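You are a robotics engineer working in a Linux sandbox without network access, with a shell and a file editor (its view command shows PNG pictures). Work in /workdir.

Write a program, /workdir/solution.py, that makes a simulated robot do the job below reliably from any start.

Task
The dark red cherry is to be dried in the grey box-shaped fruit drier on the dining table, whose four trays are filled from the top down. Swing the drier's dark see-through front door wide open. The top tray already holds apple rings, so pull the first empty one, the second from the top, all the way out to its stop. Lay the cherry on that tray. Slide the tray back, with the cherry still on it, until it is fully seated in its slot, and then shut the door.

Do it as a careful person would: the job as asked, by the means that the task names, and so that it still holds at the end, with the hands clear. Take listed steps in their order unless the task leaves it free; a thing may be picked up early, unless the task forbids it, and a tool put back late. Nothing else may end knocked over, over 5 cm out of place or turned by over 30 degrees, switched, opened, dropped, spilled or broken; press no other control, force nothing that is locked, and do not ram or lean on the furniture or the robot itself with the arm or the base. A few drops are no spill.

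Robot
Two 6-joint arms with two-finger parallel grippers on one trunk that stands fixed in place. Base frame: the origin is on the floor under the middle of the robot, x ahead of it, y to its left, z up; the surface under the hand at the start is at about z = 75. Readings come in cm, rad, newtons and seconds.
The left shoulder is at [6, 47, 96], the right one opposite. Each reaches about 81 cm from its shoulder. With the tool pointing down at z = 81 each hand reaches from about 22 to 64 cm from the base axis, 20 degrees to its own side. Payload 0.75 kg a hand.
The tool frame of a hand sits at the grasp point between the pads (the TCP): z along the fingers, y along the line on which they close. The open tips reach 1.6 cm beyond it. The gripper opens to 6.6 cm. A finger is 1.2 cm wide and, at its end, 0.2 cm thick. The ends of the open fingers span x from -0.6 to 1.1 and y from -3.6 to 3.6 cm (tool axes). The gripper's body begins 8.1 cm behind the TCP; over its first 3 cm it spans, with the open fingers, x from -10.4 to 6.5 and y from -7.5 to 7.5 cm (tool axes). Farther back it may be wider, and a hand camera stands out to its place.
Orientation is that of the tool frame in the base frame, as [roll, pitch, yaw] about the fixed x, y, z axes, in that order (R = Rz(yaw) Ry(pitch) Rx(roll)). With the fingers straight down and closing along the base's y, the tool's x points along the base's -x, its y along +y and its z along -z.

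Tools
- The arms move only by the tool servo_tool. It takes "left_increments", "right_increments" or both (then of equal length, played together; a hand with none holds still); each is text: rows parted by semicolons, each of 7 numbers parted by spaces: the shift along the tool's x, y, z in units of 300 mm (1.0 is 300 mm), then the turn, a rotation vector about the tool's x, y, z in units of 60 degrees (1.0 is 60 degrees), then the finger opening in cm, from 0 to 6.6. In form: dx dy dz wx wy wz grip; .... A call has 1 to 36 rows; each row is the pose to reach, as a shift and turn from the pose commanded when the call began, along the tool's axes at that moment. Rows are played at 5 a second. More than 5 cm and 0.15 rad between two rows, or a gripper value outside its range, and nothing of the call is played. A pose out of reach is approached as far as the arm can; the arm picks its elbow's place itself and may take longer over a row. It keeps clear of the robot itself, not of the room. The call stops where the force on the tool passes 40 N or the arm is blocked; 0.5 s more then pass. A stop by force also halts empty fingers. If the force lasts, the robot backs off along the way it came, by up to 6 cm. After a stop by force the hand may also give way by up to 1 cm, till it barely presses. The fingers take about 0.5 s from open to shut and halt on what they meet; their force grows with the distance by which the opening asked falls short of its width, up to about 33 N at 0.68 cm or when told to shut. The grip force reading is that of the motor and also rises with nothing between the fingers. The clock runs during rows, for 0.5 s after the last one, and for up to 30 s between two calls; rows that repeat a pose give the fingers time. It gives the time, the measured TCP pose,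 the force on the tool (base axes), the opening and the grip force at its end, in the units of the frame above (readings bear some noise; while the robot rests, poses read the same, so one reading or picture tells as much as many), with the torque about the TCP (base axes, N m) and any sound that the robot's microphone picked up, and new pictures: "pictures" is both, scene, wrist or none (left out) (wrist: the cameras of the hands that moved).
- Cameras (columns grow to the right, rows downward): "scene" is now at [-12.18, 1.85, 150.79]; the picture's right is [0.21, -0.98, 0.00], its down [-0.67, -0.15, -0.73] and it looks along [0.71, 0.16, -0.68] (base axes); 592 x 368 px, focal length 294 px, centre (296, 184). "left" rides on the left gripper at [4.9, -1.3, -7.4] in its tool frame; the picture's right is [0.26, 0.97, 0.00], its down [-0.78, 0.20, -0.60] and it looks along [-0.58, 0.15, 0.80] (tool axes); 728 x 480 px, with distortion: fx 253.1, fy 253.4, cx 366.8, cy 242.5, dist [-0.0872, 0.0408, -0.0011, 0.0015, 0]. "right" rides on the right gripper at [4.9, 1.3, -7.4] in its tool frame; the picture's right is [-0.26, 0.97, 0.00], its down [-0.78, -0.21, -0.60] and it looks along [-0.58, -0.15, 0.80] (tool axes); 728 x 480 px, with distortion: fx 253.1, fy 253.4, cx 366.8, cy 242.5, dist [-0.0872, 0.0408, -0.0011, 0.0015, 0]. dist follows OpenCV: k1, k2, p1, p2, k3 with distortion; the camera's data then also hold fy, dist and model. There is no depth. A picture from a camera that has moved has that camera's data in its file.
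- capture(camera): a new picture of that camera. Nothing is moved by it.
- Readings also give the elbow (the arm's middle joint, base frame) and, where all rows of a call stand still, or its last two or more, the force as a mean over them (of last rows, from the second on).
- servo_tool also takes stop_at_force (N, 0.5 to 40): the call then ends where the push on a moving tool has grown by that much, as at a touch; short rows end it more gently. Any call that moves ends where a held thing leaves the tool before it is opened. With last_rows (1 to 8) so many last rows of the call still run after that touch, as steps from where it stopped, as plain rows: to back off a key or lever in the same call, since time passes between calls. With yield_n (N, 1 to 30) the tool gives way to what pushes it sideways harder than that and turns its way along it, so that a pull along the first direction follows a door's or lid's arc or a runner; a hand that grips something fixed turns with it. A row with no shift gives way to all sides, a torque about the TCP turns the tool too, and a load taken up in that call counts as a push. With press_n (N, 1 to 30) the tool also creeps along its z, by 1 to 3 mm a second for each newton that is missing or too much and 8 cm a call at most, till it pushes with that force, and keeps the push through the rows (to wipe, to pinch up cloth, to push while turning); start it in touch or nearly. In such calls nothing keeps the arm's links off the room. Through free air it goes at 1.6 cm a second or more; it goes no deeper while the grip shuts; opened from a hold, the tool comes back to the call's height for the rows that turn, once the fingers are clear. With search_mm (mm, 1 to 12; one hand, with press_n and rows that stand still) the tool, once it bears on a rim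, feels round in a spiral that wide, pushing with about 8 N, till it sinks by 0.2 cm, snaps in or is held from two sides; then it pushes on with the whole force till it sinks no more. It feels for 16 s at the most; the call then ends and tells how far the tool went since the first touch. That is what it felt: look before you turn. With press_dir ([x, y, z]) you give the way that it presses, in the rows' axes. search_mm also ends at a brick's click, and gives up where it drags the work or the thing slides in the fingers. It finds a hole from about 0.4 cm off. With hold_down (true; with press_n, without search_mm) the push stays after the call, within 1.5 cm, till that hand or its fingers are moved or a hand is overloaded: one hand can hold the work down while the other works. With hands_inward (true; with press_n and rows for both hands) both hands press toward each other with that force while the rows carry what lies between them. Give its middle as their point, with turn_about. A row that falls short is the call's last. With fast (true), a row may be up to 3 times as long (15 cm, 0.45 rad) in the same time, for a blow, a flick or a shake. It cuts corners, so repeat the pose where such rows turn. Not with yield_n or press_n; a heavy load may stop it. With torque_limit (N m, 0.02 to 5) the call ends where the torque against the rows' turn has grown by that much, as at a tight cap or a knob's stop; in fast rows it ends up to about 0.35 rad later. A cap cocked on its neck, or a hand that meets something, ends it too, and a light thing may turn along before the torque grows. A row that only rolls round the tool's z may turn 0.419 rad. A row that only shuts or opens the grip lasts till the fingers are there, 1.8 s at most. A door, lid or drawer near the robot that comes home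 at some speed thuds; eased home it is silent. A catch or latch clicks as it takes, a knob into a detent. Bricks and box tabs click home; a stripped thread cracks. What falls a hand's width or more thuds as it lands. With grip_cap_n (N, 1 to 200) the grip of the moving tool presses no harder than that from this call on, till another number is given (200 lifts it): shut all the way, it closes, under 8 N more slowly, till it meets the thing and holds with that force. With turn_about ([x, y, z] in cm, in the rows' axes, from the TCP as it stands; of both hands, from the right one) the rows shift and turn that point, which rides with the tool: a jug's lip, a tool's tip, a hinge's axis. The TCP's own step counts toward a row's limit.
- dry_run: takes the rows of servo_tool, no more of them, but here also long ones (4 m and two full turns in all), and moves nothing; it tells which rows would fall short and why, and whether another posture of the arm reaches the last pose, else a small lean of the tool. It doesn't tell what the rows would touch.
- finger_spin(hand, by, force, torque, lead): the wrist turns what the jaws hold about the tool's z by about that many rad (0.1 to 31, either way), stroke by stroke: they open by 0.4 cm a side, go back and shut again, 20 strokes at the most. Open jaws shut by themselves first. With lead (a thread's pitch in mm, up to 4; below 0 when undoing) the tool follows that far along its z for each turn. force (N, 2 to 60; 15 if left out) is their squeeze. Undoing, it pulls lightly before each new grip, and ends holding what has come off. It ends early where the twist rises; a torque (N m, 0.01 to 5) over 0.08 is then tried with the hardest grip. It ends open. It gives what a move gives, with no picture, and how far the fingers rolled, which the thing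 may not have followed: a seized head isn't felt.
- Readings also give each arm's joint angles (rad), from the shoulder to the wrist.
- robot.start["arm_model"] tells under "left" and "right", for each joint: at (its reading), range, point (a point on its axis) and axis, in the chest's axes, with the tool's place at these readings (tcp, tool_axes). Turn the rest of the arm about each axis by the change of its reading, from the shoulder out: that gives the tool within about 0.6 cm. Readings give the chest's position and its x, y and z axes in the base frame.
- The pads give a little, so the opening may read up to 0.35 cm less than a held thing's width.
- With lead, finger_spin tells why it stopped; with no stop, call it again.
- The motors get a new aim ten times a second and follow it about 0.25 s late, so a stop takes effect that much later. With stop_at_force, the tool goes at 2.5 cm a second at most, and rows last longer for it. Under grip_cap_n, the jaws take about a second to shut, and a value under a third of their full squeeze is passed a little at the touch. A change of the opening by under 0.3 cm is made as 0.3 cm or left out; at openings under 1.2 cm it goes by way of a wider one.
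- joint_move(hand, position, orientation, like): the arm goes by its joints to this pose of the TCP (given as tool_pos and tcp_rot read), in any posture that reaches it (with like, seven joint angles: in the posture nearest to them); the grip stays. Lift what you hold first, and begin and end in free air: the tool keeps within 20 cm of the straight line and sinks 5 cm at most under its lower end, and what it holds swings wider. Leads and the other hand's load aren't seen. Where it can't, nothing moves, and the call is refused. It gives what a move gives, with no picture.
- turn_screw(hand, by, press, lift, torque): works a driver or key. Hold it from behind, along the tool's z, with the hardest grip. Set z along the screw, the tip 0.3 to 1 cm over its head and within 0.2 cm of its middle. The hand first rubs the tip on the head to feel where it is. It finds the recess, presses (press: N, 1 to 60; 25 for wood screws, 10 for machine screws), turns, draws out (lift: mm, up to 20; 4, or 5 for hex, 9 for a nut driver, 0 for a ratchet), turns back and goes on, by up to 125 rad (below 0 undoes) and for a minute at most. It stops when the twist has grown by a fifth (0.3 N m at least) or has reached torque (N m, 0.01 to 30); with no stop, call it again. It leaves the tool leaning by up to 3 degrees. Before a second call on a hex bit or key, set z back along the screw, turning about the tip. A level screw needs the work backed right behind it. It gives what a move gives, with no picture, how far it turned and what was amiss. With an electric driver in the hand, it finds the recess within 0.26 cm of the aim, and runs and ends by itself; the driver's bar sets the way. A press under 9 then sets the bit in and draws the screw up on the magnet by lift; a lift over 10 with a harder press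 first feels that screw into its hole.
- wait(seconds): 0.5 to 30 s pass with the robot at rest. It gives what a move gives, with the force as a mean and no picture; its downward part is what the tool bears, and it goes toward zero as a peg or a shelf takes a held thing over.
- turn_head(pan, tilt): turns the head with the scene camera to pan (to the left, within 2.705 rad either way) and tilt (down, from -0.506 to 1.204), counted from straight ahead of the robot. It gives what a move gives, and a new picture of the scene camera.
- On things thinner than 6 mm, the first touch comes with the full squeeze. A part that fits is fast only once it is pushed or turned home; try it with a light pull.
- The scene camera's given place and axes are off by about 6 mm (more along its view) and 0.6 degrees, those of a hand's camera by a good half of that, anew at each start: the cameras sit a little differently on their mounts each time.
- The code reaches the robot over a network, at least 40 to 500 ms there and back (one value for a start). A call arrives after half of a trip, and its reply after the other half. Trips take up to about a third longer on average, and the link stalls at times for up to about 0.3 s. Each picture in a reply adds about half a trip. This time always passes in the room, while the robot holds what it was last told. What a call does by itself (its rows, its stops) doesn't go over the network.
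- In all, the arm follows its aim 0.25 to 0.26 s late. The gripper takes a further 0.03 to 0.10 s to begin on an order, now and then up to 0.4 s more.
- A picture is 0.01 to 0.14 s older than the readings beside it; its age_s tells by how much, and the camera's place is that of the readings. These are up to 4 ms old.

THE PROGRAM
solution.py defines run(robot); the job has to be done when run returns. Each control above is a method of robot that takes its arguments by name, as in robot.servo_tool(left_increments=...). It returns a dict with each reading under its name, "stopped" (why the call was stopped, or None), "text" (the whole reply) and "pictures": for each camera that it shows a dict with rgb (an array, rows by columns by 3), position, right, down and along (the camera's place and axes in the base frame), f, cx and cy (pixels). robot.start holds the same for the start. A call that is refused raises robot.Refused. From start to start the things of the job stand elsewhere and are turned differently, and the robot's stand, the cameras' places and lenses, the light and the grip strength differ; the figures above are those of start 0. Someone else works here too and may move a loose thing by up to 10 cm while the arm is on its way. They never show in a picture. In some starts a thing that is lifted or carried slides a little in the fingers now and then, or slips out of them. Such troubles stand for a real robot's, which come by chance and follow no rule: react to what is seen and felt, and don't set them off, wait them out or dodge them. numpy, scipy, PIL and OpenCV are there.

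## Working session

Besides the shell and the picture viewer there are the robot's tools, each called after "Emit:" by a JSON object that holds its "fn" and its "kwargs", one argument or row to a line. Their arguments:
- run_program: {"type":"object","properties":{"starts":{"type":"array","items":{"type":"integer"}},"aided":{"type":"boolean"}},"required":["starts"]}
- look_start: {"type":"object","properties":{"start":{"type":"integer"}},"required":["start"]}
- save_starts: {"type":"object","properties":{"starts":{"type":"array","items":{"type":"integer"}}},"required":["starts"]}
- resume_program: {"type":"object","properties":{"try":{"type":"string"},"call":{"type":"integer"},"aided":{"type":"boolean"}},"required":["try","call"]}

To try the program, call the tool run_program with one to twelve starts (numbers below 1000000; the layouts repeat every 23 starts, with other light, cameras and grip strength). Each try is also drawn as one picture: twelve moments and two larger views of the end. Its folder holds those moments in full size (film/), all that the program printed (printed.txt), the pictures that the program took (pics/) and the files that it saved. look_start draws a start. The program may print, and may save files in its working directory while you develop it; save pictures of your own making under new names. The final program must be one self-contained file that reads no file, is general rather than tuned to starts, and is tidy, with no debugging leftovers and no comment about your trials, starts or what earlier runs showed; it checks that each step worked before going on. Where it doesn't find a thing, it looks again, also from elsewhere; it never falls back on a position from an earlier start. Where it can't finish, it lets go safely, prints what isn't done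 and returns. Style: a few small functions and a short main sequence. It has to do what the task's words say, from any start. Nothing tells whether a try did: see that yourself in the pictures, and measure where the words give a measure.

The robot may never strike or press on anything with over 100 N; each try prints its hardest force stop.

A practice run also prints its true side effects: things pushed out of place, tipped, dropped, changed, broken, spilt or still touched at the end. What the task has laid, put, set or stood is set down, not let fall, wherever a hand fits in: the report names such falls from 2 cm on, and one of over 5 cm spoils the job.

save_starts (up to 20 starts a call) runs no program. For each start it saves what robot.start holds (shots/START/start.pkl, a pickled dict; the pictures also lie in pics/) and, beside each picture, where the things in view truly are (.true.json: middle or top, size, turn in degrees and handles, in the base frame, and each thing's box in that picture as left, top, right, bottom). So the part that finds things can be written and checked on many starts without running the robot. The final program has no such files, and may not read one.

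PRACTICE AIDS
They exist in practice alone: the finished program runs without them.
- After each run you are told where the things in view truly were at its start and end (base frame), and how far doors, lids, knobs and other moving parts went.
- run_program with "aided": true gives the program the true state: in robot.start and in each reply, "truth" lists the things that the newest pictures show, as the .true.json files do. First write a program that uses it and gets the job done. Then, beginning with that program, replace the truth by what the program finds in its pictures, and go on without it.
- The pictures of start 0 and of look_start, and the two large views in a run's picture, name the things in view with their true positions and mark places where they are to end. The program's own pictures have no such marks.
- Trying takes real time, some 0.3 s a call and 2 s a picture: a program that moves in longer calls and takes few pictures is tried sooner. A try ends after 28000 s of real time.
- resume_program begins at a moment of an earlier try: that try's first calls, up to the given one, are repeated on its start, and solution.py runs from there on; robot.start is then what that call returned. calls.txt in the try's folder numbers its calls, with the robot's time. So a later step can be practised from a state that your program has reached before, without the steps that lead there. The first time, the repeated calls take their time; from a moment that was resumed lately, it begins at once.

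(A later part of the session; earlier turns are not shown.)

```bash
cd /workdir; ls; ls dev; cat dev/main.py
```

```text
__pycache__
dev
pics
runs
shots
solution.py
start0
a.png
b.png
base0.py
build.sh
e1.py
ed.py
fing.py
fs.py
id.py
id2.py
k1.py
k2.py
k3.py
lg.sh
m0.png
m1.png
m2.png
m3.png
main.py
main_v0.py
main_v1.py
mont.py
ov.py
rs.py
rs1.py
sim.py
spy.py
summ.py
t1.py
t2.py
t3.py
t4.py
t5.py
t6.py
t7.py
t8.py
vis0.py
x1.py
x2.py
"""Put the cherry on the second tray of the fruit drier, then close tray and door.

The right hand works the door's handle and carries the cherry; the left hand swings the
door through its wide part and works the tray. Lengths are in cm, named angles in degrees.
"""
from contextlib import suppress

import cv2
import numpy as np
from scipy.ndimage import grey_opening, label, map_coordinates
from scipy.spatial.transform import Rotation

# The drier in its own frame: x into it from the middle of its front, y to the left, z up
# from the floor.
TABLE, SILL, TOP, HALF, DEPTH = 75.0, 81.3, 101.1, 14.9, 30.0
HANDLE = (26.9, 2.4, 91.5)          # along the door from its hinge, out from it, height
HALFWAY, WIDE = 55.0, 106.0
BAR_X, BAR_HALF, BAR_DEPTH, BAR_HEIGHT = 1.9, 13.5, 0.8, 1.36
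BAR_Z = (96.4, 92.0, 87.6, 83.2)
TRAY_Z, MESH_Z, TRAVEL = BAR_Z[1], 91.3, 18.0
CHERRY_R = 1.05

# The gripper in its tool frame, and where its open fingers are in the right hand's picture.
OPEN, TIP = 6.6, 1.6
NEST = np.array([0.4, 0.0, 0.85])
HULL = np.array([(x, side * y, z) for side in (-1, 1) for x, y, z in (
    (-2.5, 7.5, -8.1), (2.5, 7.5, -8.1), (6.5, 2.5, -7.4), (-10.4, 2.5, -10.5))])
FINGERS = ([(440, 155), (728, 145), (728, 480), (600, 480), (520, 365), (440, 195)],
           [(290, 193), (303, 225), (280, 400), (262, 460), (235, 480), (0, 480), (0, 295),
            (120, 280)])
UP = np.array([0.0, 0.0, 1.0])


class Failed(Exception):
    """A step could not be done."""


# ---------------------------------------------------------------- geometry

def turn(vector):
    return Rotation.from_rotvec(vector).as_matrix()


def turn_of(matrix):
    return Rotation.from_matrix(matrix).as_rotvec()


def unit(v):
    return v / (np.linalg.norm(v, axis=-1, keepdims=True) + 1e-9)


def pointing(heading, dip, roll=0.0):
    """Tool axes for fingers that point so; without roll they close along a level line."""
    return Rotation.from_euler("ZYZ", [heading, 90 + dip, roll], degrees=True).as_matrix()


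def on_door(angle, along, out, z):
    a = np.radians(angle)
    return np.stack([0.1 - along * np.sin(a) - out * np.cos(a),
                     HALF - along * np.cos(a) + out * np.sin(a), z + 0 * a], -1)


class Frame:
    """Where the drier stands in the base frame."""

    def __init__(self, origin, yaw):
        self.origin, self.yaw = np.array(origin, float), yaw
        self.axes = turn(UP * np.radians(yaw))

    def base(self, points):
        return np.asarray(points, float) @ self.axes.T + self.origin

    def local(self, points):
        return (points - self.origin) @ self.axes

    def shifted(self, by):
        return Frame(self.origin + by, self.yaw)


# ---------------------------------------------------------------- arms

class Arm:
    """One arm. It allows for the lag by which friction keeps each joint behind its aim."""

    def __init__(self, robot, side):
        self.robot, self.side = robot, side
        model, chest = robot.start["arm_model"][side], np.array(robot.start["chest position"])
        self.zero, self.limits = np.array(model["at"]), np.array(model["range"])
        self.joints, self.axes = np.array(model["point"]) + chest, np.array(model["axis"])
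        self.tool = np.array(model["tcp"]) + chest, turn(turn_of(np.array(model["tool_axes"]).T))
        self.read(robot.start)
        self.aim, self.grip, self.clicked = self.at_rest(), OPEN, False
        self.drier = None               # the drier's frame as this arm's readings have it

    def read(self, reply):
        self.pos = np.array(reply[self.side + "_tool_pos"])
        self.rot = Rotation.from_euler("xyz", reply[self.side + "_tcp_rot"]).as_matrix()
        self.gap = reply[self.side + "_finger_gap"]
        self.q = self.solve(self.pos, self.rot, reply[self.side + "_joint angles"])[0]

    def chain(self, q):
        """Tool place and axes, and the joints' points and axes, at these joint angles."""
        rot, shift, points, axes = np.eye(3), np.zeros(3), [], []
        for point, axis, step in zip(self.joints, self.axes,
                                     turn(self.axes * (q - self.zero)[:, None])):
            points.append(rot @ point + shift)
            axes.append(rot @ axis)
            rot = rot @ step
            shift = points[-1] - rot @ point
        return rot @ self.tool[0] + shift, rot @ self.tool[1], np.array(points), np.array(axes)

    def solve(self, pos, rot, q):
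        """Joint angles near q for a pose, and by how much they miss it."""
        q = np.array(q, float)
        for _ in range(40):
            at, facing, points, axes = self.chain(q)
            miss = np.r_[pos - at, 20 * turn_of(rot @ facing.T)]
            if np.linalg.norm(miss) < 0.005:
                break
            jac = np.r_[np.cross(axes, at - points).T, 20 * axes.T]
            step = jac.T @ np.linalg.solve(jac @ jac.T + np.eye(6), miss)
            q = np.clip(q + step * min(1, 0.3 / np.abs(step).max()), *self.limits.T)
        return q, np.linalg.norm(miss)

    def reaches(self, pos, rot):
        return np.linalg.norm(pos - 20 * rot[:, 2] - self.joints[1]) < 55

    def heading(self, pos):
        return np.degrees(np.arctan2(*(pos - self.joints[1])[1::-1]))

    def lags(self, q):
        """Each joint's lag after turning down and up; lifting lags by the weight's lever."""
        at, _, points, axes = self.chain(q)
        upper, fore = (0.5 * (at + points[5]) - points[[1, 3]]) @ np.cross(axes[1], UP)
        return (np.array([-0.003, -0.0009 * upper, 0, -0.00057 * fore, -0.007, -0.004, -0.004]),
                np.array([0.0034, -0.0014, 0, 0.0016, 0.003, 0.0066, 0.0047]))

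    def at_rest(self):
        """The aim that the robot takes up by itself where it has stopped."""
        return self.q + np.mean(self.lags(self.q), axis=0)

    def plan(self, poses, step):
        """Joint aims and lags, one pair a row, that take the tool straight from pose to pose.

        Where a joint turns back, the tool waits while the aim crosses over to the other lag.
        """
        q, turned_at, rows = self.q, self.q, []
        lag = np.clip(self.aim - q, *self.lags(q))
        for (p0, r0), (p1, r1) in zip([(self.pos, self.rot)] + poses, poses):
            swing = turn_of(r0.T @ r1)
            count = int(max(np.linalg.norm(p1 - p0) / step, np.linalg.norm(swing) / 0.07)) + 1
            for part in np.arange(1, count + 1) / count:
                last, q = q, self.solve(p0 + (p1 - p0) * part, r0 @ turn(swing * part), q)[0]
                low, high = self.lags(q)
                moved = np.abs(q - turned_at) > 0.002
                wanted = np.where(moved, np.where(q > turned_at, high, low), lag)
                turned_at = np.where(moved, q, turned_at)
                while np.abs(wanted - lag).max() > 0.006:
                    lag = lag + np.clip(wanted - lag, -0.021, 0.021)
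                    rows.append((last + lag, lag))
                lag = wanted
                rows.append((q + lag, lag))
        return np.array(rows + rows[-1:])

    def play(self, aims, **options):
        """Send joint aims as rows; false if the robot stopped on the way."""
        p0, r0 = self.chain(self.aim)[:2]
        rows = [np.r_[(p - p0) @ r0 / 30, turn_of(r0.T @ r) / np.radians(60), self.grip]
                for p, r, _, _ in map(self.chain, aims)]
        text = "; ".join(" ".join(f"{v:.5f}" for v in row) for row in rows)
        reply = self.robot.servo_tool(**{self.side + "_increments": text}, **options)
        self.read(reply)
        self.clicked |= "click" in reply["text"]
        self.aim = self.at_rest() if reply["stopped"] else aims[-1]
        return not reply["stopped"]

    def follow(self, poses, step=2.0, free=False):
        """Go through the poses at step cm a row. In free air the lags tell the true aim."""
        rows = self.plan(poses, step)
        for part in np.array_split(rows, (len(rows) + 35) // 36):
            if not self.play(part[:, 0]):
                return False
            if free:
                self.aim = self.q + part[-1, 1]
        note("err", self.pos - poses[-1][0])
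        return True

    def go(self, pos, rot=None, step=2.0, grip=None):
        """Go straight to a pose through free air; after a stop by friction, go on while it gains."""
        self.grip = self.grip if grip is None else grip
        goal = [(pos, self.rot if rot is None else rot)]
        for attempt in range(6):
            before = self.pos
            if self.follow(goal, step, True):
                return
            if attempt and np.linalg.norm(self.pos - before) < 1:
                break
        raise Failed(f"the {self.side} arm was blocked")

    def press(self, way, limit, lag):
        """Creep along a way until a catch clicks or the hand is held back by lag cm."""
        start, rot = self.pos, self.rot
        for far in np.arange(0.4, limit, 0.4):
            if not self.follow([(start + far * way, rot)], step=0.2):
                return
            if self.clicked or far - (self.pos - start) @ way > lag:
                return

    def pinch(self, pos, rot, grip, widths):
        """Move in along the fingers by stages and shut them; true if a part so wide is held."""
        for back, step in ((8, 2), (4.5, 1), (2, 1), (0, 0.7)):
            self.go(pos - back * rot[:, 2], rot, step, grip)
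            if back < 8 and np.linalg.norm(pos - back * rot[:, 2] - self.pos) > 1.2:
                return False
        self.fingers(0)
        return widths[0] < self.gap < widths[1]

    def withdraw(self, grip):
        """Stop pressing, let go and move out along the fingers, slowly at first."""
        self.follow([(self.pos, self.rot)])
        self.fingers(grip)
        start, rot = self.pos, self.rot
        for back, step in ((2.5, 0.5), (8, 2)):
            self.go(start - back * rot[:, 2], rot, step)

    def fingers(self, grip, cap=200):
        """Open or shut the fingers and wait until they are at rest."""
        self.grip = grip
        for _ in range(5):
            before = self.gap
            self.play([self.aim] * 2, grip_cap_n=cap)
            if abs(self.gap - grip) < 0.2 or abs(self.gap - before) < 0.08:
                break

    def look(self):
        return View(self.robot.capture(camera=self.side)["pictures"][self.side], self.side)

    def park(self):
        side = 1 if self.side == "left" else -1
        self.go(np.array([29, 40 * side, 111.0]), pointing(0, 85), grip=OPEN)


# ---------------------------------------------------------------- pictures

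class View:
    """A picture with its camera."""

    def __init__(self, picture, hand=None):
        self.pos = np.array(picture["position"], float)
        self.axes = turn(turn_of([picture[k] for k in ("right", "down", "along")]))
        self.focal = np.array([picture["f"], picture.get("fy", picture["f"])])
        self.centre = np.array([picture["cx"], picture["cy"]]) - 0.5
        self.dist = picture.get("dist", np.zeros(5))
        self.rgb = picture["rgb"].astype(np.float32)
        self.grey = self.rgb.mean(2)
        self.free = np.pad(np.ones(np.array(self.grey.shape) - 6, np.uint8), 3)
        if hand:
            cv2.fillPoly(self.free, [np.array(outline) for outline in FINGERS], 0)
            self.free = self.free[:, ::-1] if hand == "left" else self.free

    def pixels(self, points):
        seen = (points - self.pos) @ self.axes.T
        x, y = (np.clip(seen[..., k] / np.maximum(seen[..., 2], 1e-3), -3, 3) for k in (0, 1))
        k1, k2, p1, p2, k3 = self.dist
        r = x * x + y * y
        gain = 1 + r * (k1 + r * (k2 + r * k3))
        bent = [x * gain + 2 * p1 * x * y + p2 * (r + 2 * x * x),
                y * gain + 2 * p2 * x * y + p1 * (r + 2 * y * y)]
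        return np.stack(bent, -1) * self.focal + self.centre

    def across(self, points, tangents):
        """Pixels of edge points, and the way across each edge toward its brighter side."""
        uv = self.pixels(points)
        along = unit(self.pixels(points + 0.2 * tangents) - uv)
        return uv, along[..., ::-1] * (-1, 1)

    def slopes(self, blur):
        smooth = cv2.GaussianBlur(np.log(self.grey + 20), (0, 0), blur)
        return np.dstack([cv2.Sobel(smooth, -1, 1, 0), cv2.Sobel(smooth, -1, 0, 1)]) * blur / 3.2

    def match(self, points, tangents, slopes):
        """How well the picture's edges agree with these."""
        uv, normal = self.across(points, tangents)
        steep = np.clip((lookup(slopes, uv) * normal).sum(-1), -0.3, 0.6)
        return (steep * lookup(self.free, uv)).mean(-1)

    def snap(self, points, tangents, reach):
        """The picture's edge within reach pixels of each edge point, and whether there is one."""
        uv, normal = self.across(points, tangents)
        steps = np.arange(-reach - 1, reach + 1.01, 0.5)
        line = smooth_lookup(cv2.GaussianBlur(self.grey, (0, 0), 1.0),
                             uv[:, None] + normal[:, None] * steps[:, None])
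        rise, steps = line[:, 4:] - line[:, :-4], steps[2:-2]
        best = (rise * np.exp(-0.5 * (steps / reach) ** 2)).argmax(1)
        edge, each = uv + normal * steps[best, None], np.arange(len(uv))
        clear = rise[each, best] > 3 + 0.06 * line[each, best + 2]
        return edge, normal, clear & (lookup(self.free, edge) > 0) & (abs(steps[best]) < reach)


def lookup(image, uv):
    column, row = np.moveaxis(np.rint(uv).astype(int), -1, 0)
    return image[np.clip(row, 0, image.shape[0] - 1), np.clip(column, 0, image.shape[1] - 1)]


def smooth_lookup(image, uv):
    return map_coordinates(image, [uv[..., 1], uv[..., 0]], order=1, mode="nearest")


def scenes(robot):
    """Pictures of the head camera, each from another pose of the head."""
    for pan, tilt in ((0.0, 0.72), (0.3, 0.65), (-0.3, 0.8)):
        yield View(robot.turn_head(pan=pan, tilt=tilt)["pictures"]["scene"])


def outline(*chains):
    """Points and tangents along chains of corners, each walked with the brighter side on the right."""
    points, tangents = [], []
    for corners in map(np.array, chains):
        for a, b in zip(corners, corners[1:]):
            count = max(2, int(np.linalg.norm(b - a)))
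            points += [a + (b - a) * part for part in np.linspace(0.07, 0.93, count)]
            tangents += [unit(b - a)] * count
    return np.array(points), np.array(tangents)


def door_outline(angle):
    return outline([on_door(angle, along, 0, z) for along, z in
                    ((0, SILL), (2 * HALF, SILL), (2 * HALF, TOP), (0, TOP), (0, SILL))])


def drier_outline():
    lid = outline([(0, HALF, TOP), (DEPTH, HALF, TOP)], [(DEPTH, -HALF, TOP), (0, -HALF, TOP)])
< truncated lines 380-456 >
...turn None
    return drier.shifted(arm.pos - truly)


def door_angle(robot, drier):
    """How far the door stands open."""
    angles = np.arange(-2, 114, 0.5)
    points, tangents = map(np.array, zip(*map(door_outline, angles)))
    normals = on_door(angles, 0, 1, 0) - on_door(angles, 0, 0, 0)
    for view in scenes(robot):
        facing = np.sign(normals @ (drier.local(view.pos) - on_door(0, 0, 0, 0)))
        scores = view.match(drier.base(points), tangents @ drier.axes.T * facing[:, None, None],
                            view.slopes(1.2))
        note("door", angles[scores.argmax()], scores.max())
        if scores.max() > 0.2:
            return angles[scores.argmax()]
    raise Failed("the door was not found")


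def tray_out(robot, drier):
    """How far the second tray stands out: its white front bar measured from the top tray's."""
    outs = np.arange(-3, TRAVEL + 5, 0.1)
    for view in scenes(robot):
        top, second = (brightness(view, drier, outs, z) for z in BAR_Z[:2])
        white = 0.75 * top[(outs > -0.5) & (outs < 3.5)].max()
        top_bar = first_run(outs, (top > white) & (outs > -1.5))
        second_bar = first_run(outs, (second > white) & (outs > top_bar - 2))
        note("tray_out", [top_bar, second_bar], white, second.max())
        if top_bar < 3.5 and second_bar < TRAVEL + 4:
            return second_bar - top_bar
    raise Failed("the tray was not found")


def brightness(view, drier, outs, z):
    """The brightness where a bar would be that stands out so far, with thin wires left out."""
    points = grid(np.arange(-11, 11.1, 0.5), BAR_X - outs, [z + 0.4])[:, [1, 0, 2]]
    grey = smooth_lookup(view.grey, view.pixels(drier.base(points))).reshape(len(outs), -1)
    return grey_opening(np.percentile(grey, 35, axis=1), 9)


def first_run(values, flags):
    """The middle of the first run of flagged values; infinite if there is none."""
    runs, count = label(flags)
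    return values[runs == 1].mean() if count else np.inf


def crimson(view):
    red, green, blue = np.moveaxis(cv2.GaussianBlur(view.rgb, (0, 0), 0.7), -1, 0)
    return (red - 2 * green + blue) / (red + 25)


def rings(view, centres, radius, count):
    """Pixels on a circle round each centre, square to the line of sight."""
    ray = unit(centres - view.pos)
    side = unit(np.cross(ray, UP))
    a = np.linspace(0, 2 * np.pi, count, endpoint=False)[:, None]
    return view.pixels(centres[..., None, :] + radius * (
        side[..., None, :] * np.cos(a) + np.cross(ray, side)[..., None, :] * np.sin(a)))


def spot_cherry(view, places):
    """That one of the places where the picture shows a crimson ball of the cherry's size, or None."""
    tint = np.pad(crimson(view)[1:-1, 1:-1], 1)
    inside = np.sort(smooth_lookup(tint, rings(view, places, 0.65, 10)))
    around = np.sort(smooth_lookup(tint, rings(view, places, 1.75, 16)))
    scores = inside[:, :7].mean(1) - np.maximum(around[:, -5:].mean(1), 0)
    note("spot", places[scores.argmax()], scores.max())
    if scores.max() < 0.15:
        return None
    near = np.linalg.norm(places - places[scores.argmax()], axis=1) < 1.5
    return places[near & (scores > 0.8 * scores.max())].mean(0)


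def measure_cherry(view, centre):
    """The cherry's centre from its outline in a close picture, or None if that isn't round."""
    tint, radii = crimson(view), np.arange(0.4, 1.8, 0.02)
    for _ in range(3):
        spokes = np.stack([rings(view, centre, r, 36) for r in radii], 1)
        lines = smooth_lookup(tint, spokes)
        ground, skin = np.median(lines[:, -10:]), np.percentile(lines[:, :15], 70)
        red = lines > ground + 0.35 * (skin - ground)
        rim = spokes[np.arange(36), len(radii) - 1 - red[:, ::-1].argmax(1)]
        for _ in range(4):
            misses = (rings(view, centre + 1e-3 * np.eye(4, 3, -1), CHERRY_R, 36) - rim)
            misses = (misses * unit(spokes[:, -1] - spokes[:, 0])).sum(-1)
            miss, jac = misses[0], (misses[1:] - misses[0]) / 1e-3
            weighed = jac / (1 + (miss / max(1.0, 1.5 * np.median(abs(miss)))) ** 2) ** 2
            centre = centre - np.clip(np.linalg.solve(weighed @ jac.T + np.eye(3), weighed @ miss), -1, 1)
    note("measure", centre, np.sort(abs(miss))[[18, 24, 32]])
    return centre if np.mean(abs(miss) < 2.5) > 0.6 else None


# ---------------------------------------------------------------- door

def arc(start, end):
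    return np.linspace(start, end, int(abs(end - start) / 4) + 2)[1:]


def locate(arm, drier, edges, target, rot):
    """Look at a part of the drier from several places before it until two sights agree."""
    frames = []
    for offset in ((-18, 0, 3), (-15, 2, 3), (-17, 4, 5), (-16, -2, 1), (-21, -2, 4)):
        arm.go(drier.base(np.add(target, offset)), rot, grip=OPEN)
        frame = sight(arm, drier, edges)
        if frame:
            if any(np.linalg.norm(frame.origin - other.origin) < 1 for other in frames):
                return frame
            frames.append(frame)
    raise Failed(f"the {arm.side} hand's camera did not find the drier")


def pull_handle(arm, drier, start, end):
    rot, handle = drier.axes @ pointing(10, 30), on_door(start, *HANDLE)
    arm.go(drier.base(handle + (-14, -12, 12)), rot)
    arm.drier = locate(arm, drier, door_outline(start), handle, rot)
    if arm.pinch(arm.drier.base(handle), rot, 3.4, (0.15, 1.1)):
        arm.follow([(arm.drier.base(on_door(a, *HANDLE)), rot) for a in arc(start, end)], step=1)
    note("handle", arm.drier.local(arm.pos) - on_door(end, *HANDLE))
    arm.withdraw(2.5)
    arm.go(arm.pos + (0, -12, 8), rot)
    arm.park()


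def beside_edge(arm, drier, angle):
    """The pose with the fingertips just under the door's top edge, as upright as the arm can."""
    pos = drier.base(on_door(angle, 23, 0, TOP - 2.2))
    lean = turn(UP * np.radians(arm.heading(pos))) @ (0, -1, 0)
    for tilt in np.radians(np.arange(0, 40, 1.0)):
        rot = turn(lean * tilt) @ drier.axes @ pointing(90 - angle, 90)
        if arm.reaches(pos + 3 * UP, rot):
            break
    return pos, rot


def sweep_door(arm, drier, start, end):
    """Dip the shut fingers behind the door's top edge and push it along."""
    way = np.sign(end - start)
    path = [beside_edge(arm, drier, a) for a in arc(start - 18 * way, end - 5 * way)]
    arm.go(path[0][0] + 7 * UP, path[0][1], grip=0)
    arm.follow(path, step=1)
    arm.go(arm.pos + 7 * UP)
    arm.park()


def push_door(arm, drier, start, lag):
    """Push the door with the fingertips, above its handle, till it clicks or holds the hand back."""
    rot = drier.axes @ pointing(20, 20)
    path = [(arm.drier.base(on_door(a, 26, 0, TOP - 2.5)) - TIP * rot[:, 2], rot)
            for a in arc(start + 16, 4)]
    arm.go(path[0][0] - 8 * rot[:, 2] + 3 * UP, rot, grip=0)
    arm.go(*path[0])
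    arm.clicked = False
    if arm.follow(path, step=1):
        arm.press(drier.axes[:, 0], 4.5, lag)
    arm.go(arm.pos - 10 * rot[:, 2], rot, step=1)
    arm.park()


def open_door(left, right, drier):
    goal = WIDE
    for _ in range(6):
        angle = door_angle(left.robot, drier)
        if angle > WIDE - 4:
            return
        if angle < HALFWAY - 10:
            pull_handle(right, drier, angle if angle > 5 else 0, HALFWAY)
        else:
            goal += WIDE - angle if angle > WIDE - 12 else 0
            sweep_door(left, drier, angle, goal)
    raise Failed("the door did not open")


def shut_door(left, right, drier):
    pushes = 0
    for _ in range(7):
        angle = door_angle(left.robot, drier)
        if angle < 5 and pushes and (right.clicked or pushes > 2):
            return
        if angle > HALFWAY - 8:
            sweep_door(left, drier, angle, HALFWAY - 20)
        else:
            pushes += 1
            push_door(right, drier, max(angle, 0), 0.5 + 0.3 * min(pushes, 3))
    raise Failed("the door did not shut")


# ---------------------------------------------------------------- tray

def slide_tray(arm, drier, start, end):
    """Pinch the tray's front bar and slide it; true if it was felt to meet its stop."""
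    rot, bar = drier.axes @ pointing(-15, 20, 90), np.array([BAR_X, 3, TRAY_Z])
    above = drier.base((-24, 3, 109))
    arm.go(above, rot)
    if not arm.drier:
        arm.drier = locate(arm, drier, bars_outline(96), bar, rot)
    first, last = (arm.drier.base(bar - (out, 0, 0)) for out in (start, end))
    done = arm.pinch(first, rot, 3.0, (1.0, 2.0))
    if done:
        way, stop = drier.axes[:, 0] * (-1 if end else 1), arm.pos + last - first
        if abs(end - start) > 2:
            arm.follow([(stop - 1.5 * way, rot)], step=0.7)
        arm.follow([(stop + (0.7 if end else 0.4) * way, rot)], step=0.3)
        done = arm.gap > 1.0 and (stop - arm.pos) @ way < 0.6
        note("tray", (arm.pos - stop) @ way, arm.gap)
    arm.withdraw(3.2)
    arm.go(above, rot)
    arm.park()
    return done


def move_tray(arm, drier, goal):
    """Slide the tray to a stop until it is both felt and seen to be there."""
    felt = False
    for attempt in range(5):
        out = tray_out(arm.robot, drier)
        is_out = out > TRAVEL - 2
        if felt and (is_out if goal else out < 0.3 + 0.2 * attempt):
            return
        start = TRAVEL if is_out else 0 if goal and out < 1 else max(out, 0)
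        felt = slide_tray(arm, drier, start, goal)
    raise Failed("the tray did not slide to its stop")


# ---------------------------------------------------------------- cherry

def reaching(arm, drier, cherry):
    """The steepest tool axes for the cherry's place that keep the gripper off drier and door."""
    for dip in range(78, 43, -2):
        rot = pointing(arm.heading(cherry) - 20, dip)
        pos = cherry - rot @ NEST
        x, y, z = drier.local(pos + HULL @ rot.T).T
        if arm.reaches(pos, rot) and all((x < -2) & (y < HALF - 1) | (z > TOP + 3)):
            break
    return rot


def search(arm, drier, xs, ys, z):
    """The cherry's place on a level area, or None: the head looks, then the hand from above."""
    places = drier.base(grid(np.arange(*xs, 0.25), np.arange(*ys, 0.25), [z + 1]))
    for view in scenes(arm.robot):
        cherry = spot_cherry(view, places)
        if cherry is not None:
            return cherry
    for post in ((-28, -16, 106), (-26, 0, 108), (-14, -10, 108)):
        arm.go(drier.base(post), pointing(10, 88), grip=OPEN)
        cherry = spot_cherry(arm.look(), places)
        if cherry is not None:
            break
    arm.park()
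    return cherry


def watch_cherry(arm, cherry):
    """The cherry's place in the arm's readings, from its camera; None if it isn't seen."""
    view = arm.look()
    sweep = np.arange(-13, 13, 0.3)
    spot = spot_cherry(view, cherry + grid(sweep, sweep, [0]))
    return None if spot is None else measure_cherry(view, spot)


def close_in(arm, drier, cherry):
    """Bring the fingers round the cherry, looking at each stage; true once it lies between them."""
    stages, stage = (9, 3, 0), 0
    for _ in range(15):
        if stage == 0:
            rot = reaching(arm, drier, cherry)
        arm.go(cherry - rot @ (NEST + (0, 0, stages[stage])), rot, 1.0, 5.6 if stage else OPEN)
        seen = watch_cherry(arm, cherry)
        if seen is None:
            return stage == 2
        moved, cherry = np.linalg.norm(seen - cherry), seen
        off = (cherry - arm.pos) @ arm.rot - NEST
        note("cherry", stage, moved, off)
        if moved > 2:
            arm.go(arm.pos - (9 - stages[stage]) * rot[:, 2], rot)
            stage = 0
        elif stage < 2:
            stage += 1
        elif all(abs(off) < (0.4, 0.8, 0.5)):
            return True
    return False


def holding(arm):
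    return arm.grip == 0 and 1.5 < arm.gap < 2.6


def waiting(arm, drier, height):
    """The pose that keeps the cherry so high over the table, aside from the tray's way."""
    place = drier.base((-23, -18, TABLE + 1 + height))
    rot = pointing(arm.heading(place) - 20, 62)
    return place - rot @ NEST, rot


def pick_cherry(arm, drier):
    for _ in range(5):
        cherry = search(arm, drier, (-33, -2.5), (-40, 25), TABLE)
        if cherry is None:
            raise Failed("the cherry was not found")
        rot = reaching(arm, drier, cherry)
        arm.go(cherry - 22 * rot[:, 2], rot, grip=OPEN)
        if close_in(arm, drier, cherry):
            arm.fingers(3.0)
            arm.fingers(0, cap=4)
            arm.go(arm.pos + 3 * UP, step=1)
            arm.go(*waiting(arm, drier, 3), step=1)
            if holding(arm):
                return
        arm.go(arm.pos - 15 * arm.rot[:, 2], grip=OPEN)
        arm.park()
    raise Failed("the cherry could not be picked up")


def lay_cherry(arm, drier):
    """Lay the cherry on the tray; true if it is seen there afterwards."""
    for place in arm.drier.base(np.linspace((-8, -2, MESH_Z + 1), (-11.5, -7.5, MESH_Z + 1), 5)):
        rot = reaching(arm, drier, place)
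        if -rot[2, 2] > np.sin(np.radians(49)):
            break
    over = place - rot @ NEST + 3 * UP
    arm.go(np.r_[arm.pos[:2], over[2]], rot, step=1.5)
    arm.go(over, rot, step=1.5)
    if holding(arm):
        for rise in (1.2, -0.1):
            arm.go(over + (rise - 3) * UP, rot, step=0.5)
    arm.fingers(3.5, cap=4)
    arm.withdraw(4.5)
    arm.park()
    return search(arm, drier, (-16, -1), (-12, 12), MESH_Z) is not None


def load_tray(left, right, drier):
    """The cherry is taken up first, as the tray may come to cover it."""
    for _ in range(4):
        pick_cherry(right, drier)
        move_tray(left, drier, TRAVEL)
        if lay_cherry(right, drier):
            return
        move_tray(left, drier, 0)
    raise Failed("the cherry did not stay on the tray")


def let_go(left, right, drier):
    """Set the cherry down if it is still held, and bring both hands clear."""
    for arm in (left, right):
        with suppress(Failed, arm.robot.Refused):
            if arm is right and holding(arm):
                for height in (max(3, arm.pos[2] - TABLE - 1), 0):
                    arm.go(*waiting(arm, drier, height), step=1)
            arm.withdraw(max(arm.gap, 3.5))
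            arm.park()


def run(robot):
    left, right, drier = Arm(robot, "left"), Arm(robot, "right"), None
    steps = [("open the door", lambda: open_door(left, right, drier)),
             ("lay the cherry on the pulled-out tray", lambda: load_tray(left, right, drier)),
             ("slide the tray back", lambda: move_tray(left, drier, 0)),
             ("shut the door", lambda: shut_door(left, right, drier))]
    try:
        left.park()
        right.park()
        drier = find_drier(robot)
        while steps:
            steps[0][1]()
            steps.pop(0)
        print("Done: the cherry is on the second tray, and tray and door are shut.")
    except (Failed, robot.Refused) as reason:
        print(f"Not done: {', '.join(name for name, _ in steps)}; {reason}.")
        let_go(left, right, drier)
```

```bash
cd /workdir; cat dev/spy.py; cat dev/build.sh; cat dev/lg.sh; cat dev/ed.py; ls runs | tail -30
```

```text
# ================================================================ development only
import sys as _sys, pickle as _pickle, time as _time
np.set_printoptions(precision=2, suppress=True, linewidth=200)
_LOG, _TXT = open("log.txt", "w"), open("text.txt", "w")


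def note(*a):
    print("    #", *[round(float(v), 2) if isinstance(v, (float, np.floating)) else v for v in a], file=_LOG, flush=True)


class Spy:
    def __init__(s, robot):
        s.r, s.start, s.Refused, s.n, s.old = robot, robot.start, robot.Refused, 0, {}

    def __getattr__(s, name):
        def call(**kw):
            f, names = _sys._getframe(1), []
            while f and f.f_code.co_name != "run":
                if f.f_code.co_name[0] != "<":
                    names.append(f.f_code.co_name)
                f = f.f_back
            r = getattr(s.r, name)(**kw)
            s.n += 1
            line = f"[{s.n}] {'<'.join(n for n in names if n not in ('play','follow','go','scenes'))} t={r.get('time')}"
            for side in ("left", "right"):
                if side + "_increments" in kw:
                    line += (f" {side[0].upper()} n={kw[side + '_increments'].count(';') + 1} p={np.array(r[side + '_tool_pos'])} F={np.array(r[side + '_ft_force'])}"
                             f" gap={r[side + '_finger_gap']} gf={r[side + '_grasp_force']} q={np.array(r[side + '_joint angles'])[[0,1,3,4,5,6]]}")
            if r.get("stopped"):
                line += f" STOP {r['stopped']}"
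            extra = [l for l in r.get("text", "").split("\n") if any(w in l.lower() for w in ("sound", "hear", "click", "thud", "short", "slid", "slip"))]
            print(s.n, r.get("text"), file=_TXT, flush=True)
            print(line, *extra, file=_LOG, flush=True)
            for t in r.get("truth") or []:
                if t["name"] == "cherry" or "moves" in t and ("door" in t["name"] or "upper" in t["name"]):
                    v = (t["now"], t.get("pivot", t.get("handles"))) if "now" in t else t["centre"]
                    if s.old.get(t["name"]) != v:
                        print("        T", t["name"], v, file=_LOG, flush=True)
                    s.old[t["name"]] = v
            return r
        return call


_run = run


def run(robot):
    t = _time.process_time()
    _run(Spy(robot))
    note("cpu", _time.process_time() - t)
cd /workdir; cat dev/main.py dev/spy.py $1 > solution.py; python3 -m py_compile solution.py
# lg.sh run from to
sed -e 's/ q=\[.*\]//' -e 's/fruit drier //' -e 's/np.float64//g' -e 's/  */ /g' -e 's/<open_door//;s/<shut_door//;s/<move_tray//;s/<pick_cherry//;s/swing_by_//;s/<load_tray//' /workdir/runs/$1/log.txt | awk -v a=${2:-0} -v b=${3:-999} '/^\[/{n=substr($1,2)+0; on=(n>=a&&n<=b); if(on) printf "\n%s",substr($0,1,230); next} on{printf " |%s",substr($0,1,110)}'; echo
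s=open('/workdir/dev/main.py').read()
def rep(a,b):
    global s
    assert s.count(a)==1,(s.count(a),a)
    s=s.replace(a,b)
def between(a,b,new):
    global s
    i=s.index(a); j=s.index(b,i) if b else len(s)
    s=s[:i]+new+s[j:]
def save(): open('/workdir/dev/main.py','w').write(s)
014_start13
014_start16
014_start3
014_start5
014_start9
015_start1
015_start10
015_start16
015_start5
015_start6
015_start8
016_start11
016_start14
016_start15
016_start17
016_start19
016_start2
016_start21
016_start22
016_start7
017_start100
017_start101
017_start102
017_start103
017_start104
017_start105
017_start106
017_start107
017_start108
017_start109
```

```bash
cd /workdir; sed -n 280,372p dev/main.py
```

```text
    def match(self, points, tangents, slopes):
        """How well the picture's edges agree with these."""
        uv, normal = self.across(points, tangents)
        steep = np.clip((lookup(slopes, uv) * normal).sum(-1), -0.3, 0.6)
        return (steep * lookup(self.free, uv)).mean(-1)

    def snap(self, points, tangents, reach):
        """The picture's edge within reach pixels of each edge point, and whether there is one."""
        uv, normal = self.across(points, tangents)
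        steps = np.arange(-reach - 1, reach + 1.01, 0.5)
        line = smooth_lookup(cv2.GaussianBlur(self.grey, (0, 0), 1.0),
                             uv[:, None] + normal[:, None] * steps[:, None])
        rise, steps = line[:, 4:] - line[:, :-4], steps[2:-2]
        best = (rise * np.exp(-0.5 * (steps / reach) ** 2)).argmax(1)
        edge, each = uv + normal * steps[best, None], np.arange(len(uv))
        clear = rise[each, best] > 3 + 0.06 * line[each, best + 2]
        return edge, normal, clear & (lookup(self.free, edge) > 0) & (abs(steps[best]) < reach)


def lookup(image, uv):
    column, row = np.moveaxis(np.rint(uv).astype(int), -1, 0)
    return image[np.clip(row, 0, image.shape[0] - 1), np.clip(column, 0, image.shape[1] - 1)]


def smooth_lookup(image, uv):
    return map_coordinates(image, [uv[..., 1], uv[..., 0]], order=1, mode="nearest")


def scenes(robot):
    """Pictures of the head camera, each from another pose of the head."""
    for pan, tilt in ((0.0, 0.72), (0.3, 0.65), (-0.3, 0.8)):
        yield View(robot.turn_head(pan=pan, tilt=tilt)["pictures"]["scene"])


def outline(*chains):
    """Points and tangents along chains of corners, each walked with the brighter side on the right."""
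    points, tangents = [], []
    for corners in map(np.array, chains):
        for a, b in zip(corners, corners[1:]):
            count = max(2, int(np.linalg.norm(b - a)))
            points += [a + (b - a) * part for part in np.linspace(0.07, 0.93, count)]
            tangents += [unit(b - a)] * count
    return np.array(points), np.array(tangents)


def door_outline(angle):
    return outline([on_door(angle, along, 0, z) for along, z in
                    ((0, SILL), (2 * HALF, SILL), (2 * HALF, TOP), (0, TOP), (0, SILL))])


def drier_outline():
    lid = outline([(0, HALF, TOP), (DEPTH, HALF, TOP)], [(DEPTH, -HALF, TOP), (0, -HALF, TOP)])
    return tuple(np.r_[a, b] for a, b in zip(door_outline(0), lid))


def bars_outline(eye_z, heights=BAR_Z):
    chains = []
    for z in heights:
        top, bottom = z + BAR_HEIGHT / 2, z - BAR_HEIGHT / 2
        back = BAR_X + BAR_DEPTH * (eye_z > top)
        chains += [[(back, BAR_HALF, top), (back, -BAR_HALF, top)],
                   [(BAR_X, -BAR_HALF, top), (BAR_X, -BAR_HALF, bottom),
                    (BAR_X, BAR_HALF, bottom), (BAR_X, BAR_HALF, top)]]
    return outline(*chains)


def displaced(edges, change, about):
    """Edges turned about a point by change[:3] and shifted by change[3:]; changes may be many."""
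    rot = turn(change[..., :3]).swapaxes(-1, -2)
    return (edges[0] - about) @ rot + about + change[..., None, 3:], edges[1] @ rot


def refine(view, edges, change, about, spread):
    """Fit a displacement to the picture's edges; also gives the share of points that agree."""
    for reach in (8, 6, 4, 3, 3):
        edge, normal, found = view.snap(*displaced(edges, change, about), reach)
        for _ in range(3):
            trials = change + 1e-4 * np.eye(7, 6, -1)
            misses = ((view.pixels(displaced(edges, trials, about)[0]) - edge) * normal).sum(-1)
            miss, jac = misses[0], (misses[1:] - misses[0]) / 1e-4
            weighed = jac * found / (4 + (6 * miss / reach) ** 2)
            change = change - np.linalg.solve(weighed @ jac.T + np.diag(spread ** -2.0),
                                              weighed @ miss + change / spread ** 2)
    return change, np.mean(found & (np.abs(miss) < 1.5))


def fit(view, edges, guesses, about, spread, blur):
    """The best fit that starts from one of the most promising guesses."""
    slopes, sparse = view.slopes(blur), (edges[0][::2], edges[1][::2])
    scores = np.concatenate([view.match(*displaced(sparse, part, about), slopes)
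                             for part in np.array_split(guesses, len(guesses) // 1000 + 1)])
    fits = []
```

```bash
cd /workdir; grep -n "lay_cherry\|close_in" runs/017_start106/log.txt | head -3; sh dev/lg.sh 017_start106 50 125 | cut -c1-330
```

```text
70:[33] close_in<pick_cherry<load_tray t=87.1 R n=17 p=[26.68 -4.27 85.48] F=[-0.5  3.   6.5] gap=6.6 gf=0.1 q=[ 1.16  0.44  1.68 -0.11  0.84  0.47]
72:[34] look<watch_cherry<close_in<pick_cherry<load_tray t=None
76:[35] close_in<pick_cherry<load_tray t=89.8 R n=9 p=[28.6  -2.62 79.68] F=[ -8.4 -14.5   4.2] gap=5.6 gf=0.1 q=[ 1.13  0.6   1.61 -0.11  0.73  0.44]

[50] pinch<slide_tray t=116.8 L n=7 p=[46.03 10.79 94.14] F=[-8.8 9.3 3.5] gap=3.0 gf=0.1 | T cherry [29.8, -10.4, 79.1] | # err [ 0.22 -0.19 -0.05]
[51] pinch<slide_tray t=118.6 L n=6 p=[49. 10.3 93.1] F=[-9.5 8.6 3.1] gap=3.0 gf=0.1 | # err [0.01 0.16 0.11]
[52] pinch<slide_tray t=120.2 L n=5 p=[51.22 9.53 92.08] F=[-9.9 9.5 2.6] gap=3.0 gf=0.0 | # err [-0.04 -0. -0.06]
[53] pinch<slide_tray t=121.6 L n=4 p=[53.14 9.05 91.46] F=[-10.8 9.9 3.1] gap=3.0 gf=0.1 | # err [0.06 0. 0.01]
[54] fingers<pinch<slide_tray t=122.8 L n=2 p=[53.36 9.02 91.92] F=[-5.6 6.6 4.6] gap=1.6 gf=32.9 | T upper tray (0.03, [[55.0, 8.0, 92.0]]) | T cherry [29.8, -10.3, 79.1]
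[55] fingers<pinch<slide_tray t=123.8 L n=2 p=[53.38 9.02 91.92] F=[-5.6 6.3 5.7] gap=1.6 gf=33.0 | T upper tray (0.02, [[55.0, 8.0, 92.0]]) | T cherry [29.8, -10.3, 79.2]
[56] slide_tray t=129.8 L n=27 p=[36.89 9.14 91.99] F=[ 7.6 -13. -9.9] gap=1.6 gf=32.6 | T upper tray (16.54, [[38.4, 8.1, 92.0]]) | # err [0.01 0.15 0.07]
[57] slide_tray t=132.6 L n=11 p=[35.28 9.39 92.04] F=[ 21.2 -17.8 -12.1] gap=1.6 gf=32.7 | T door (107.3, [53.1, 23.1, 85.0]) | T upper tray (18.0, [[36.9, 8.3, 92.0]]) | T cherry [29.9, -10.3, 79.2] | # err [0.6 0.4 0.12] | # tray 0.1 1.6
[58] withdraw<slide_tray t=133.6 L n=2 p=[35.28 9.43 92.03] F=[ 12.8 -14.5 -11. ] gap=1.6 gf=33.0 | T upper tray (18.0, [[36.9, 8.4, 92.0]]) | T cherry [29.9, -10.3, 79.3] | # err [ 0. 0.04 -0.01]
[59] fingers<withdraw<slide_tray t=134.8 L n=2 p=[35.11 9.44 91.99] F=[ 5.2 -10.8 -8.3] gap=3.2 gf=0.1 | T cherry [29.8, -10.3, 79.3]
[60] withdraw<slide_tray t=137.0 L n=8 p=[32.71 10.18 92.9 ] F=[ 5.1 -11.1 -7.3] gap=3.2 gf=0.1 | # err [-0.12 0.17 0.04]
[61] withdraw<slide_tray t=138.4 L n=4 p=[27.85 11.21 94.88] F=[ 3.7 -11.5 -6.7] gap=3.2 gf=0.0 | # err [ 0.02 -0.04 0.12]
[62] slide_tray t=141.3 L n=11 p=[ 28.36 11.26 109.15] F=[-0.2 -1. -8.2] gap=3.2 gf=0.0 | # err [-0.05 -0.13 0.15]
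[63] park<slide_tray t=148.7 L n=34 p=[ 29.06 39.99 111.17] F=[-8.3 1.4 -9.7] gap=6.56 gf=0.1 | T cherry [29.9, -10.3, 79.4] | # err [ 0.06 -0.01 0.17]
[64] tray_out t=149.8 | # tray_out [(1.6000000000000039), (18.800000000000022)] 184.67 252.12
[65] lay_cherry t=153.3 R n=14 p=[29.54 -9.79 96.51] F=[ 1.3 -1. -10.4] gap=2.08 gf=2.6 | T cherry [29.8, -10.3, 95.3] | # err [ 0.01 -0.2 0.15]
[66] lay_cherry t=157.5 R n=18 p=[43.47 5.98 96.1 ] F=[-13.8 -22.2 -4.2] gap=2.08 gf=2.3 | T cherry [43.6, 5.5, 94.9] | # err [-0.17 0.02 -0.26]
[67] lay_cherry t=159.3 R n=6 p=[43.86 5.93 94.3 ] F=[0.6 1.7 5.9] gap=2.08 gf=3.0 | T cherry [44.1, 5.4, 93.1] | # err [ 0.22 -0.03 -0.26]
[68] lay_cherry t=160.7 R n=4 p=[43.72 5.89 93.53] F=[4.2 7.7 7.6] gap=2.08 gf=2.1 | T cherry [44.0, 5.4, 92.4] | # err [ 0.08 -0.07 0.27]
[69] fingers<lay_cherry t=161.9 R n=2 p=[43.69 5.88 93.38] F=[1.6 4.9 6.9] gap=3.48 gf=0.2 | T cherry [44.5, 5.8, 92.3]
[70] withdraw<lay_cherry t=162.9 R n=2 p=[43.7 5.88 93.38] F=[-0.2 -1. 6.9] gap=3.48 gf=0.5 | T upper tray (17.99, [[36.9, 8.4, 92.0]]) | # err [0.01 0. 0. ]
[71] fingers<withdraw<lay_cherry t=164.2 R n=2 p=[43.54 6.03 93.44] F=[-3.3 -3.2 3.8] gap=4.44 gf=0.1 | T upper tray (17.96, [[36.9, 8.4, 92.0]]) | T cherry [44.6, 5.8, 92.3]
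[72] withdraw<lay_cherry t=166.6 R n=9 p=[41.96 5.2 95.5 ] F=[13.7 23. -1.9] gap=4.48 gf=0.0 | T upper tray (18.0, [[36.9, 8.4, 92.0]]) | T cherry [44.5, 5.8, 92.3] | # err [-0.26 0.1 0.15]
[73] withdraw<lay_cherry t=167.9 R n=4 p=[39.53 3.07 99.53] F=[10.2 16.8 -1. ] gap=4.48 gf=0.1 | # err [ 0.21 0.01 -0.02]
[74] park<lay_cherry t=174.1 R n=27 p=[ 28.91 -39.88 110.83] F=[ 1.8 3.3 -9.5] gap=6.56 gf=0.1 | # err [-0.09 0.12 -0.17]
[75] search<lay_cherry t=175.2 | # spot [43.67 5.91 92.3 ] 0.34
[76] tray_out t=176.3 | # tray_out [(1.6000000000000039), (18.800000000000022)] 184.84 251.97
[77] slide_tray t=183.8 L n=34 p=[ 28.44 11.42 108.58] F=[-1.8 0.8 5.5] gap=6.56 gf=0.1 | # err [ 0.03 0.03 -0.42]
[78] pinch<slide_tray t=186.7 L n=11 p=[27.87 10.99 94.22] F=[ 0.9 -1.3 5.3] gap=2.96 gf=0.0 | # err [0.06 0.04 0.03]
[79] pinch<slide_tray t=188.5 L n=6 p=[30.99 10. 92.96] F=[-4.1 10.7 5. ] gap=2.96 gf=0.1 | # err [-0. -0.11 -0.03]
[80] pinch<slide_tray t=189.9 L n=4 p=[33.24 9.53 92.11] F=[-4.9 10.4 4.2] gap=2.96 gf=0.1 | # err [-0.02 0.03 -0.03]
[81] pinch<slide_tray t=191.3 L n=4 p=[35.15 9.04 91.43] F=[-4.9 10.5 3.5] gap=2.96 gf=0.1 | T cherry [42.9, 8.9, 92.3] | # err [ 0.07 0.02 -0.02]
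[82] fingers<pinch<slide_tray t=192.5 L n=2 p=[35.44 8.97 91.96] F=[-3.4 11. 7.8] gap=1.56 gf=32.8 | T upper tray (17.95, [[36.9, 8.4, 92.0]]) | T cherry [41.9, 11.0, 92.3]
[83] fingers<pinch<slide_tray t=193.5 L n=2 p=[35.45 8.97 91.96] F=[-3. 10.5 7.8] gap=1.56 gf=32.9 | T upper tray (17.94, [[36.9, 8.4, 92.0]])
[84] slide_tray t=199.3 L n=26 p=[51.84 8.76 91.92] F=[-10.3 5.7 2.1] gap=1.6 gf=33.9 | T upper tray (1.57, [[53.3, 8.2, 92.0]]) | T cherry [58.3, 10.8, 92.3] | # err [-0.11 -0.24 -0.04]
[85] slide_tray t=201.5 L n=8 p=[53.45 8.73 91.91] F=[-22.9 16.4 5.1] gap=1.6 gf=32.6 | T upper tray (-0.0, [[54.9, 8.2, 92.0]]) | T cherry [59.8, 10.8, 92.3] | # err [-0.4 -0.27 -0.05] | # tray -0.0 1.6
[86] withdraw<slide_tray t=202.6 L n=2 p=[53.46 8.72 91.91] F=[-13.2 10.6 4.5] gap=1.6 gf=33.2 | # err [ 0.01 -0.01 0. ]
[87] fingers<withdraw<slide_tray t=204.6 L n=2 p=[53.45 8.75 91.9 ] F=[-2.3 2.6 -1.2] gap=3.2 gf=0.1
[88] withdraw<slide_tray t=207.0 L n=9 p=[51.16 9.52 92.92] F=[ 11.8 -11.8 -7.2] gap=3.2 gf=0.1 | # err [-0.02 0.16 0.16]
[89] withdraw<slide_tray t=208.4 L n=4 p=[46.23 10.75 94.59] F=[ 10.3 -10.3 -5.8] gap=3.2 gf=0.1 | # err [ 0.03 0.06 -0.07]
[90] slide_tray t=212.1 L n=15 p=[ 28.31 11.26 109.21] F=[ 2.8 -0.9 -8.3] gap=3.2 gf=0.1 | # err [-0.1 -0.13 0.21]
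[91] park<slide_tray t=219.5 L n=34 p=[ 28.95 39.91 111.2 ] F=[-6.2 1.1 -9.9] gap=6.56 gf=0.1 | # err [-0.05 -0.09 0.2 ]
[92] tray_out t=220.6 | # tray_out [(1.6000000000000039), (1.0500000000000038)] 178.92 254.52
[93] door_angle t=221.8 | # door 107.0 0.56
[94] sweep_door t=224.7 L n=11 p=[ 33. 35.18 105.68] F=[-9.3 4.5 -4.7] gap=0.0 gf=25.9 | # err [ 0.21 -0.01 -0.22]
[95] sweep_door t=230.9 L n=28 p=[29.39 22.58 98.97] F=[-7.1 9.4 -4.8] gap=0.0 gf=25.7 | T door (84.4, [53.1, 23.1, 85.0])
[96] sweep_door t=237.3 L n=28 p=[37.63 5.69 98.65] F=[-11. 13.8 -3.1] gap=0.0 gf=25.6 | T door (38.0, [53.1, 23.1, 85.0]) | # err [-0.11 0.01 -0.25]
[97] sweep_door t=239.7 L n=9 p=[ 37.61 5.78 105.42] F=[-14.9 17.1 -10.9] gap=0.0 gf=25.3 | # err [-0.02 0.09 -0.23]
[98] park<sweep_door t=244.9 L n=23 p=[ 28.99 40.08 111.11] F=[ 9.5 -4.3 5.5] gap=6.6 gf=0.0 | # err [-0.01 0.08 0.11]
[99] door_angle t=246.1 | # door 38.0 0.48
[100] push_door t=252.4 R n=28 p=[ 24.37 4.57 104.67] F=[ 1.3 -18. -1.7] gap=0.0 gf=26.4 | # err [-0. -0.03 -0.36]
[101] push_door t=254.4 R n=7 p=[31.48 7.12 99.39] F=[ -5.6 -17.8 1.4] gap=0.0 gf=25.4 | # err [ 0.05 -0.06 0.09]
[102] push_door t=261.6 R n=33 p=[49.74 -2.02 99.43] F=[-11.2 -13.7 1.1] gap=0.0 gf=25.8 heard: click | T door (0.0, [53.1, 23.1, 85.0]) | # err [0.14 0.05 0.13]
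[103] press<push_door t=263.2 R n=5 p=[50.26 -1.92 99.47] F=[-11. -13.8 2.2] gap=0.0 gf=25.7 | # err [0.12 0.1 0.04]
[104] push_door t=266.9 R n=15 p=[ 41.56 -5.23 102.96] F=[ 8.7 14.4 -4.1] gap=0.0 gf=26.2 | # err [ 0.13 -0.08 0.07]
[105] park<push_door t=272.1 R n=23 p=[ 28.93 -39.86 111.24] F=[ 0.8 1.6 -9.8] gap=6.6 gf=0.1 | # err [-0.07 0.14 0.24]
[106] door_angle t=273.3 | # door -0.5 0.6 | # cpu 4.58
```

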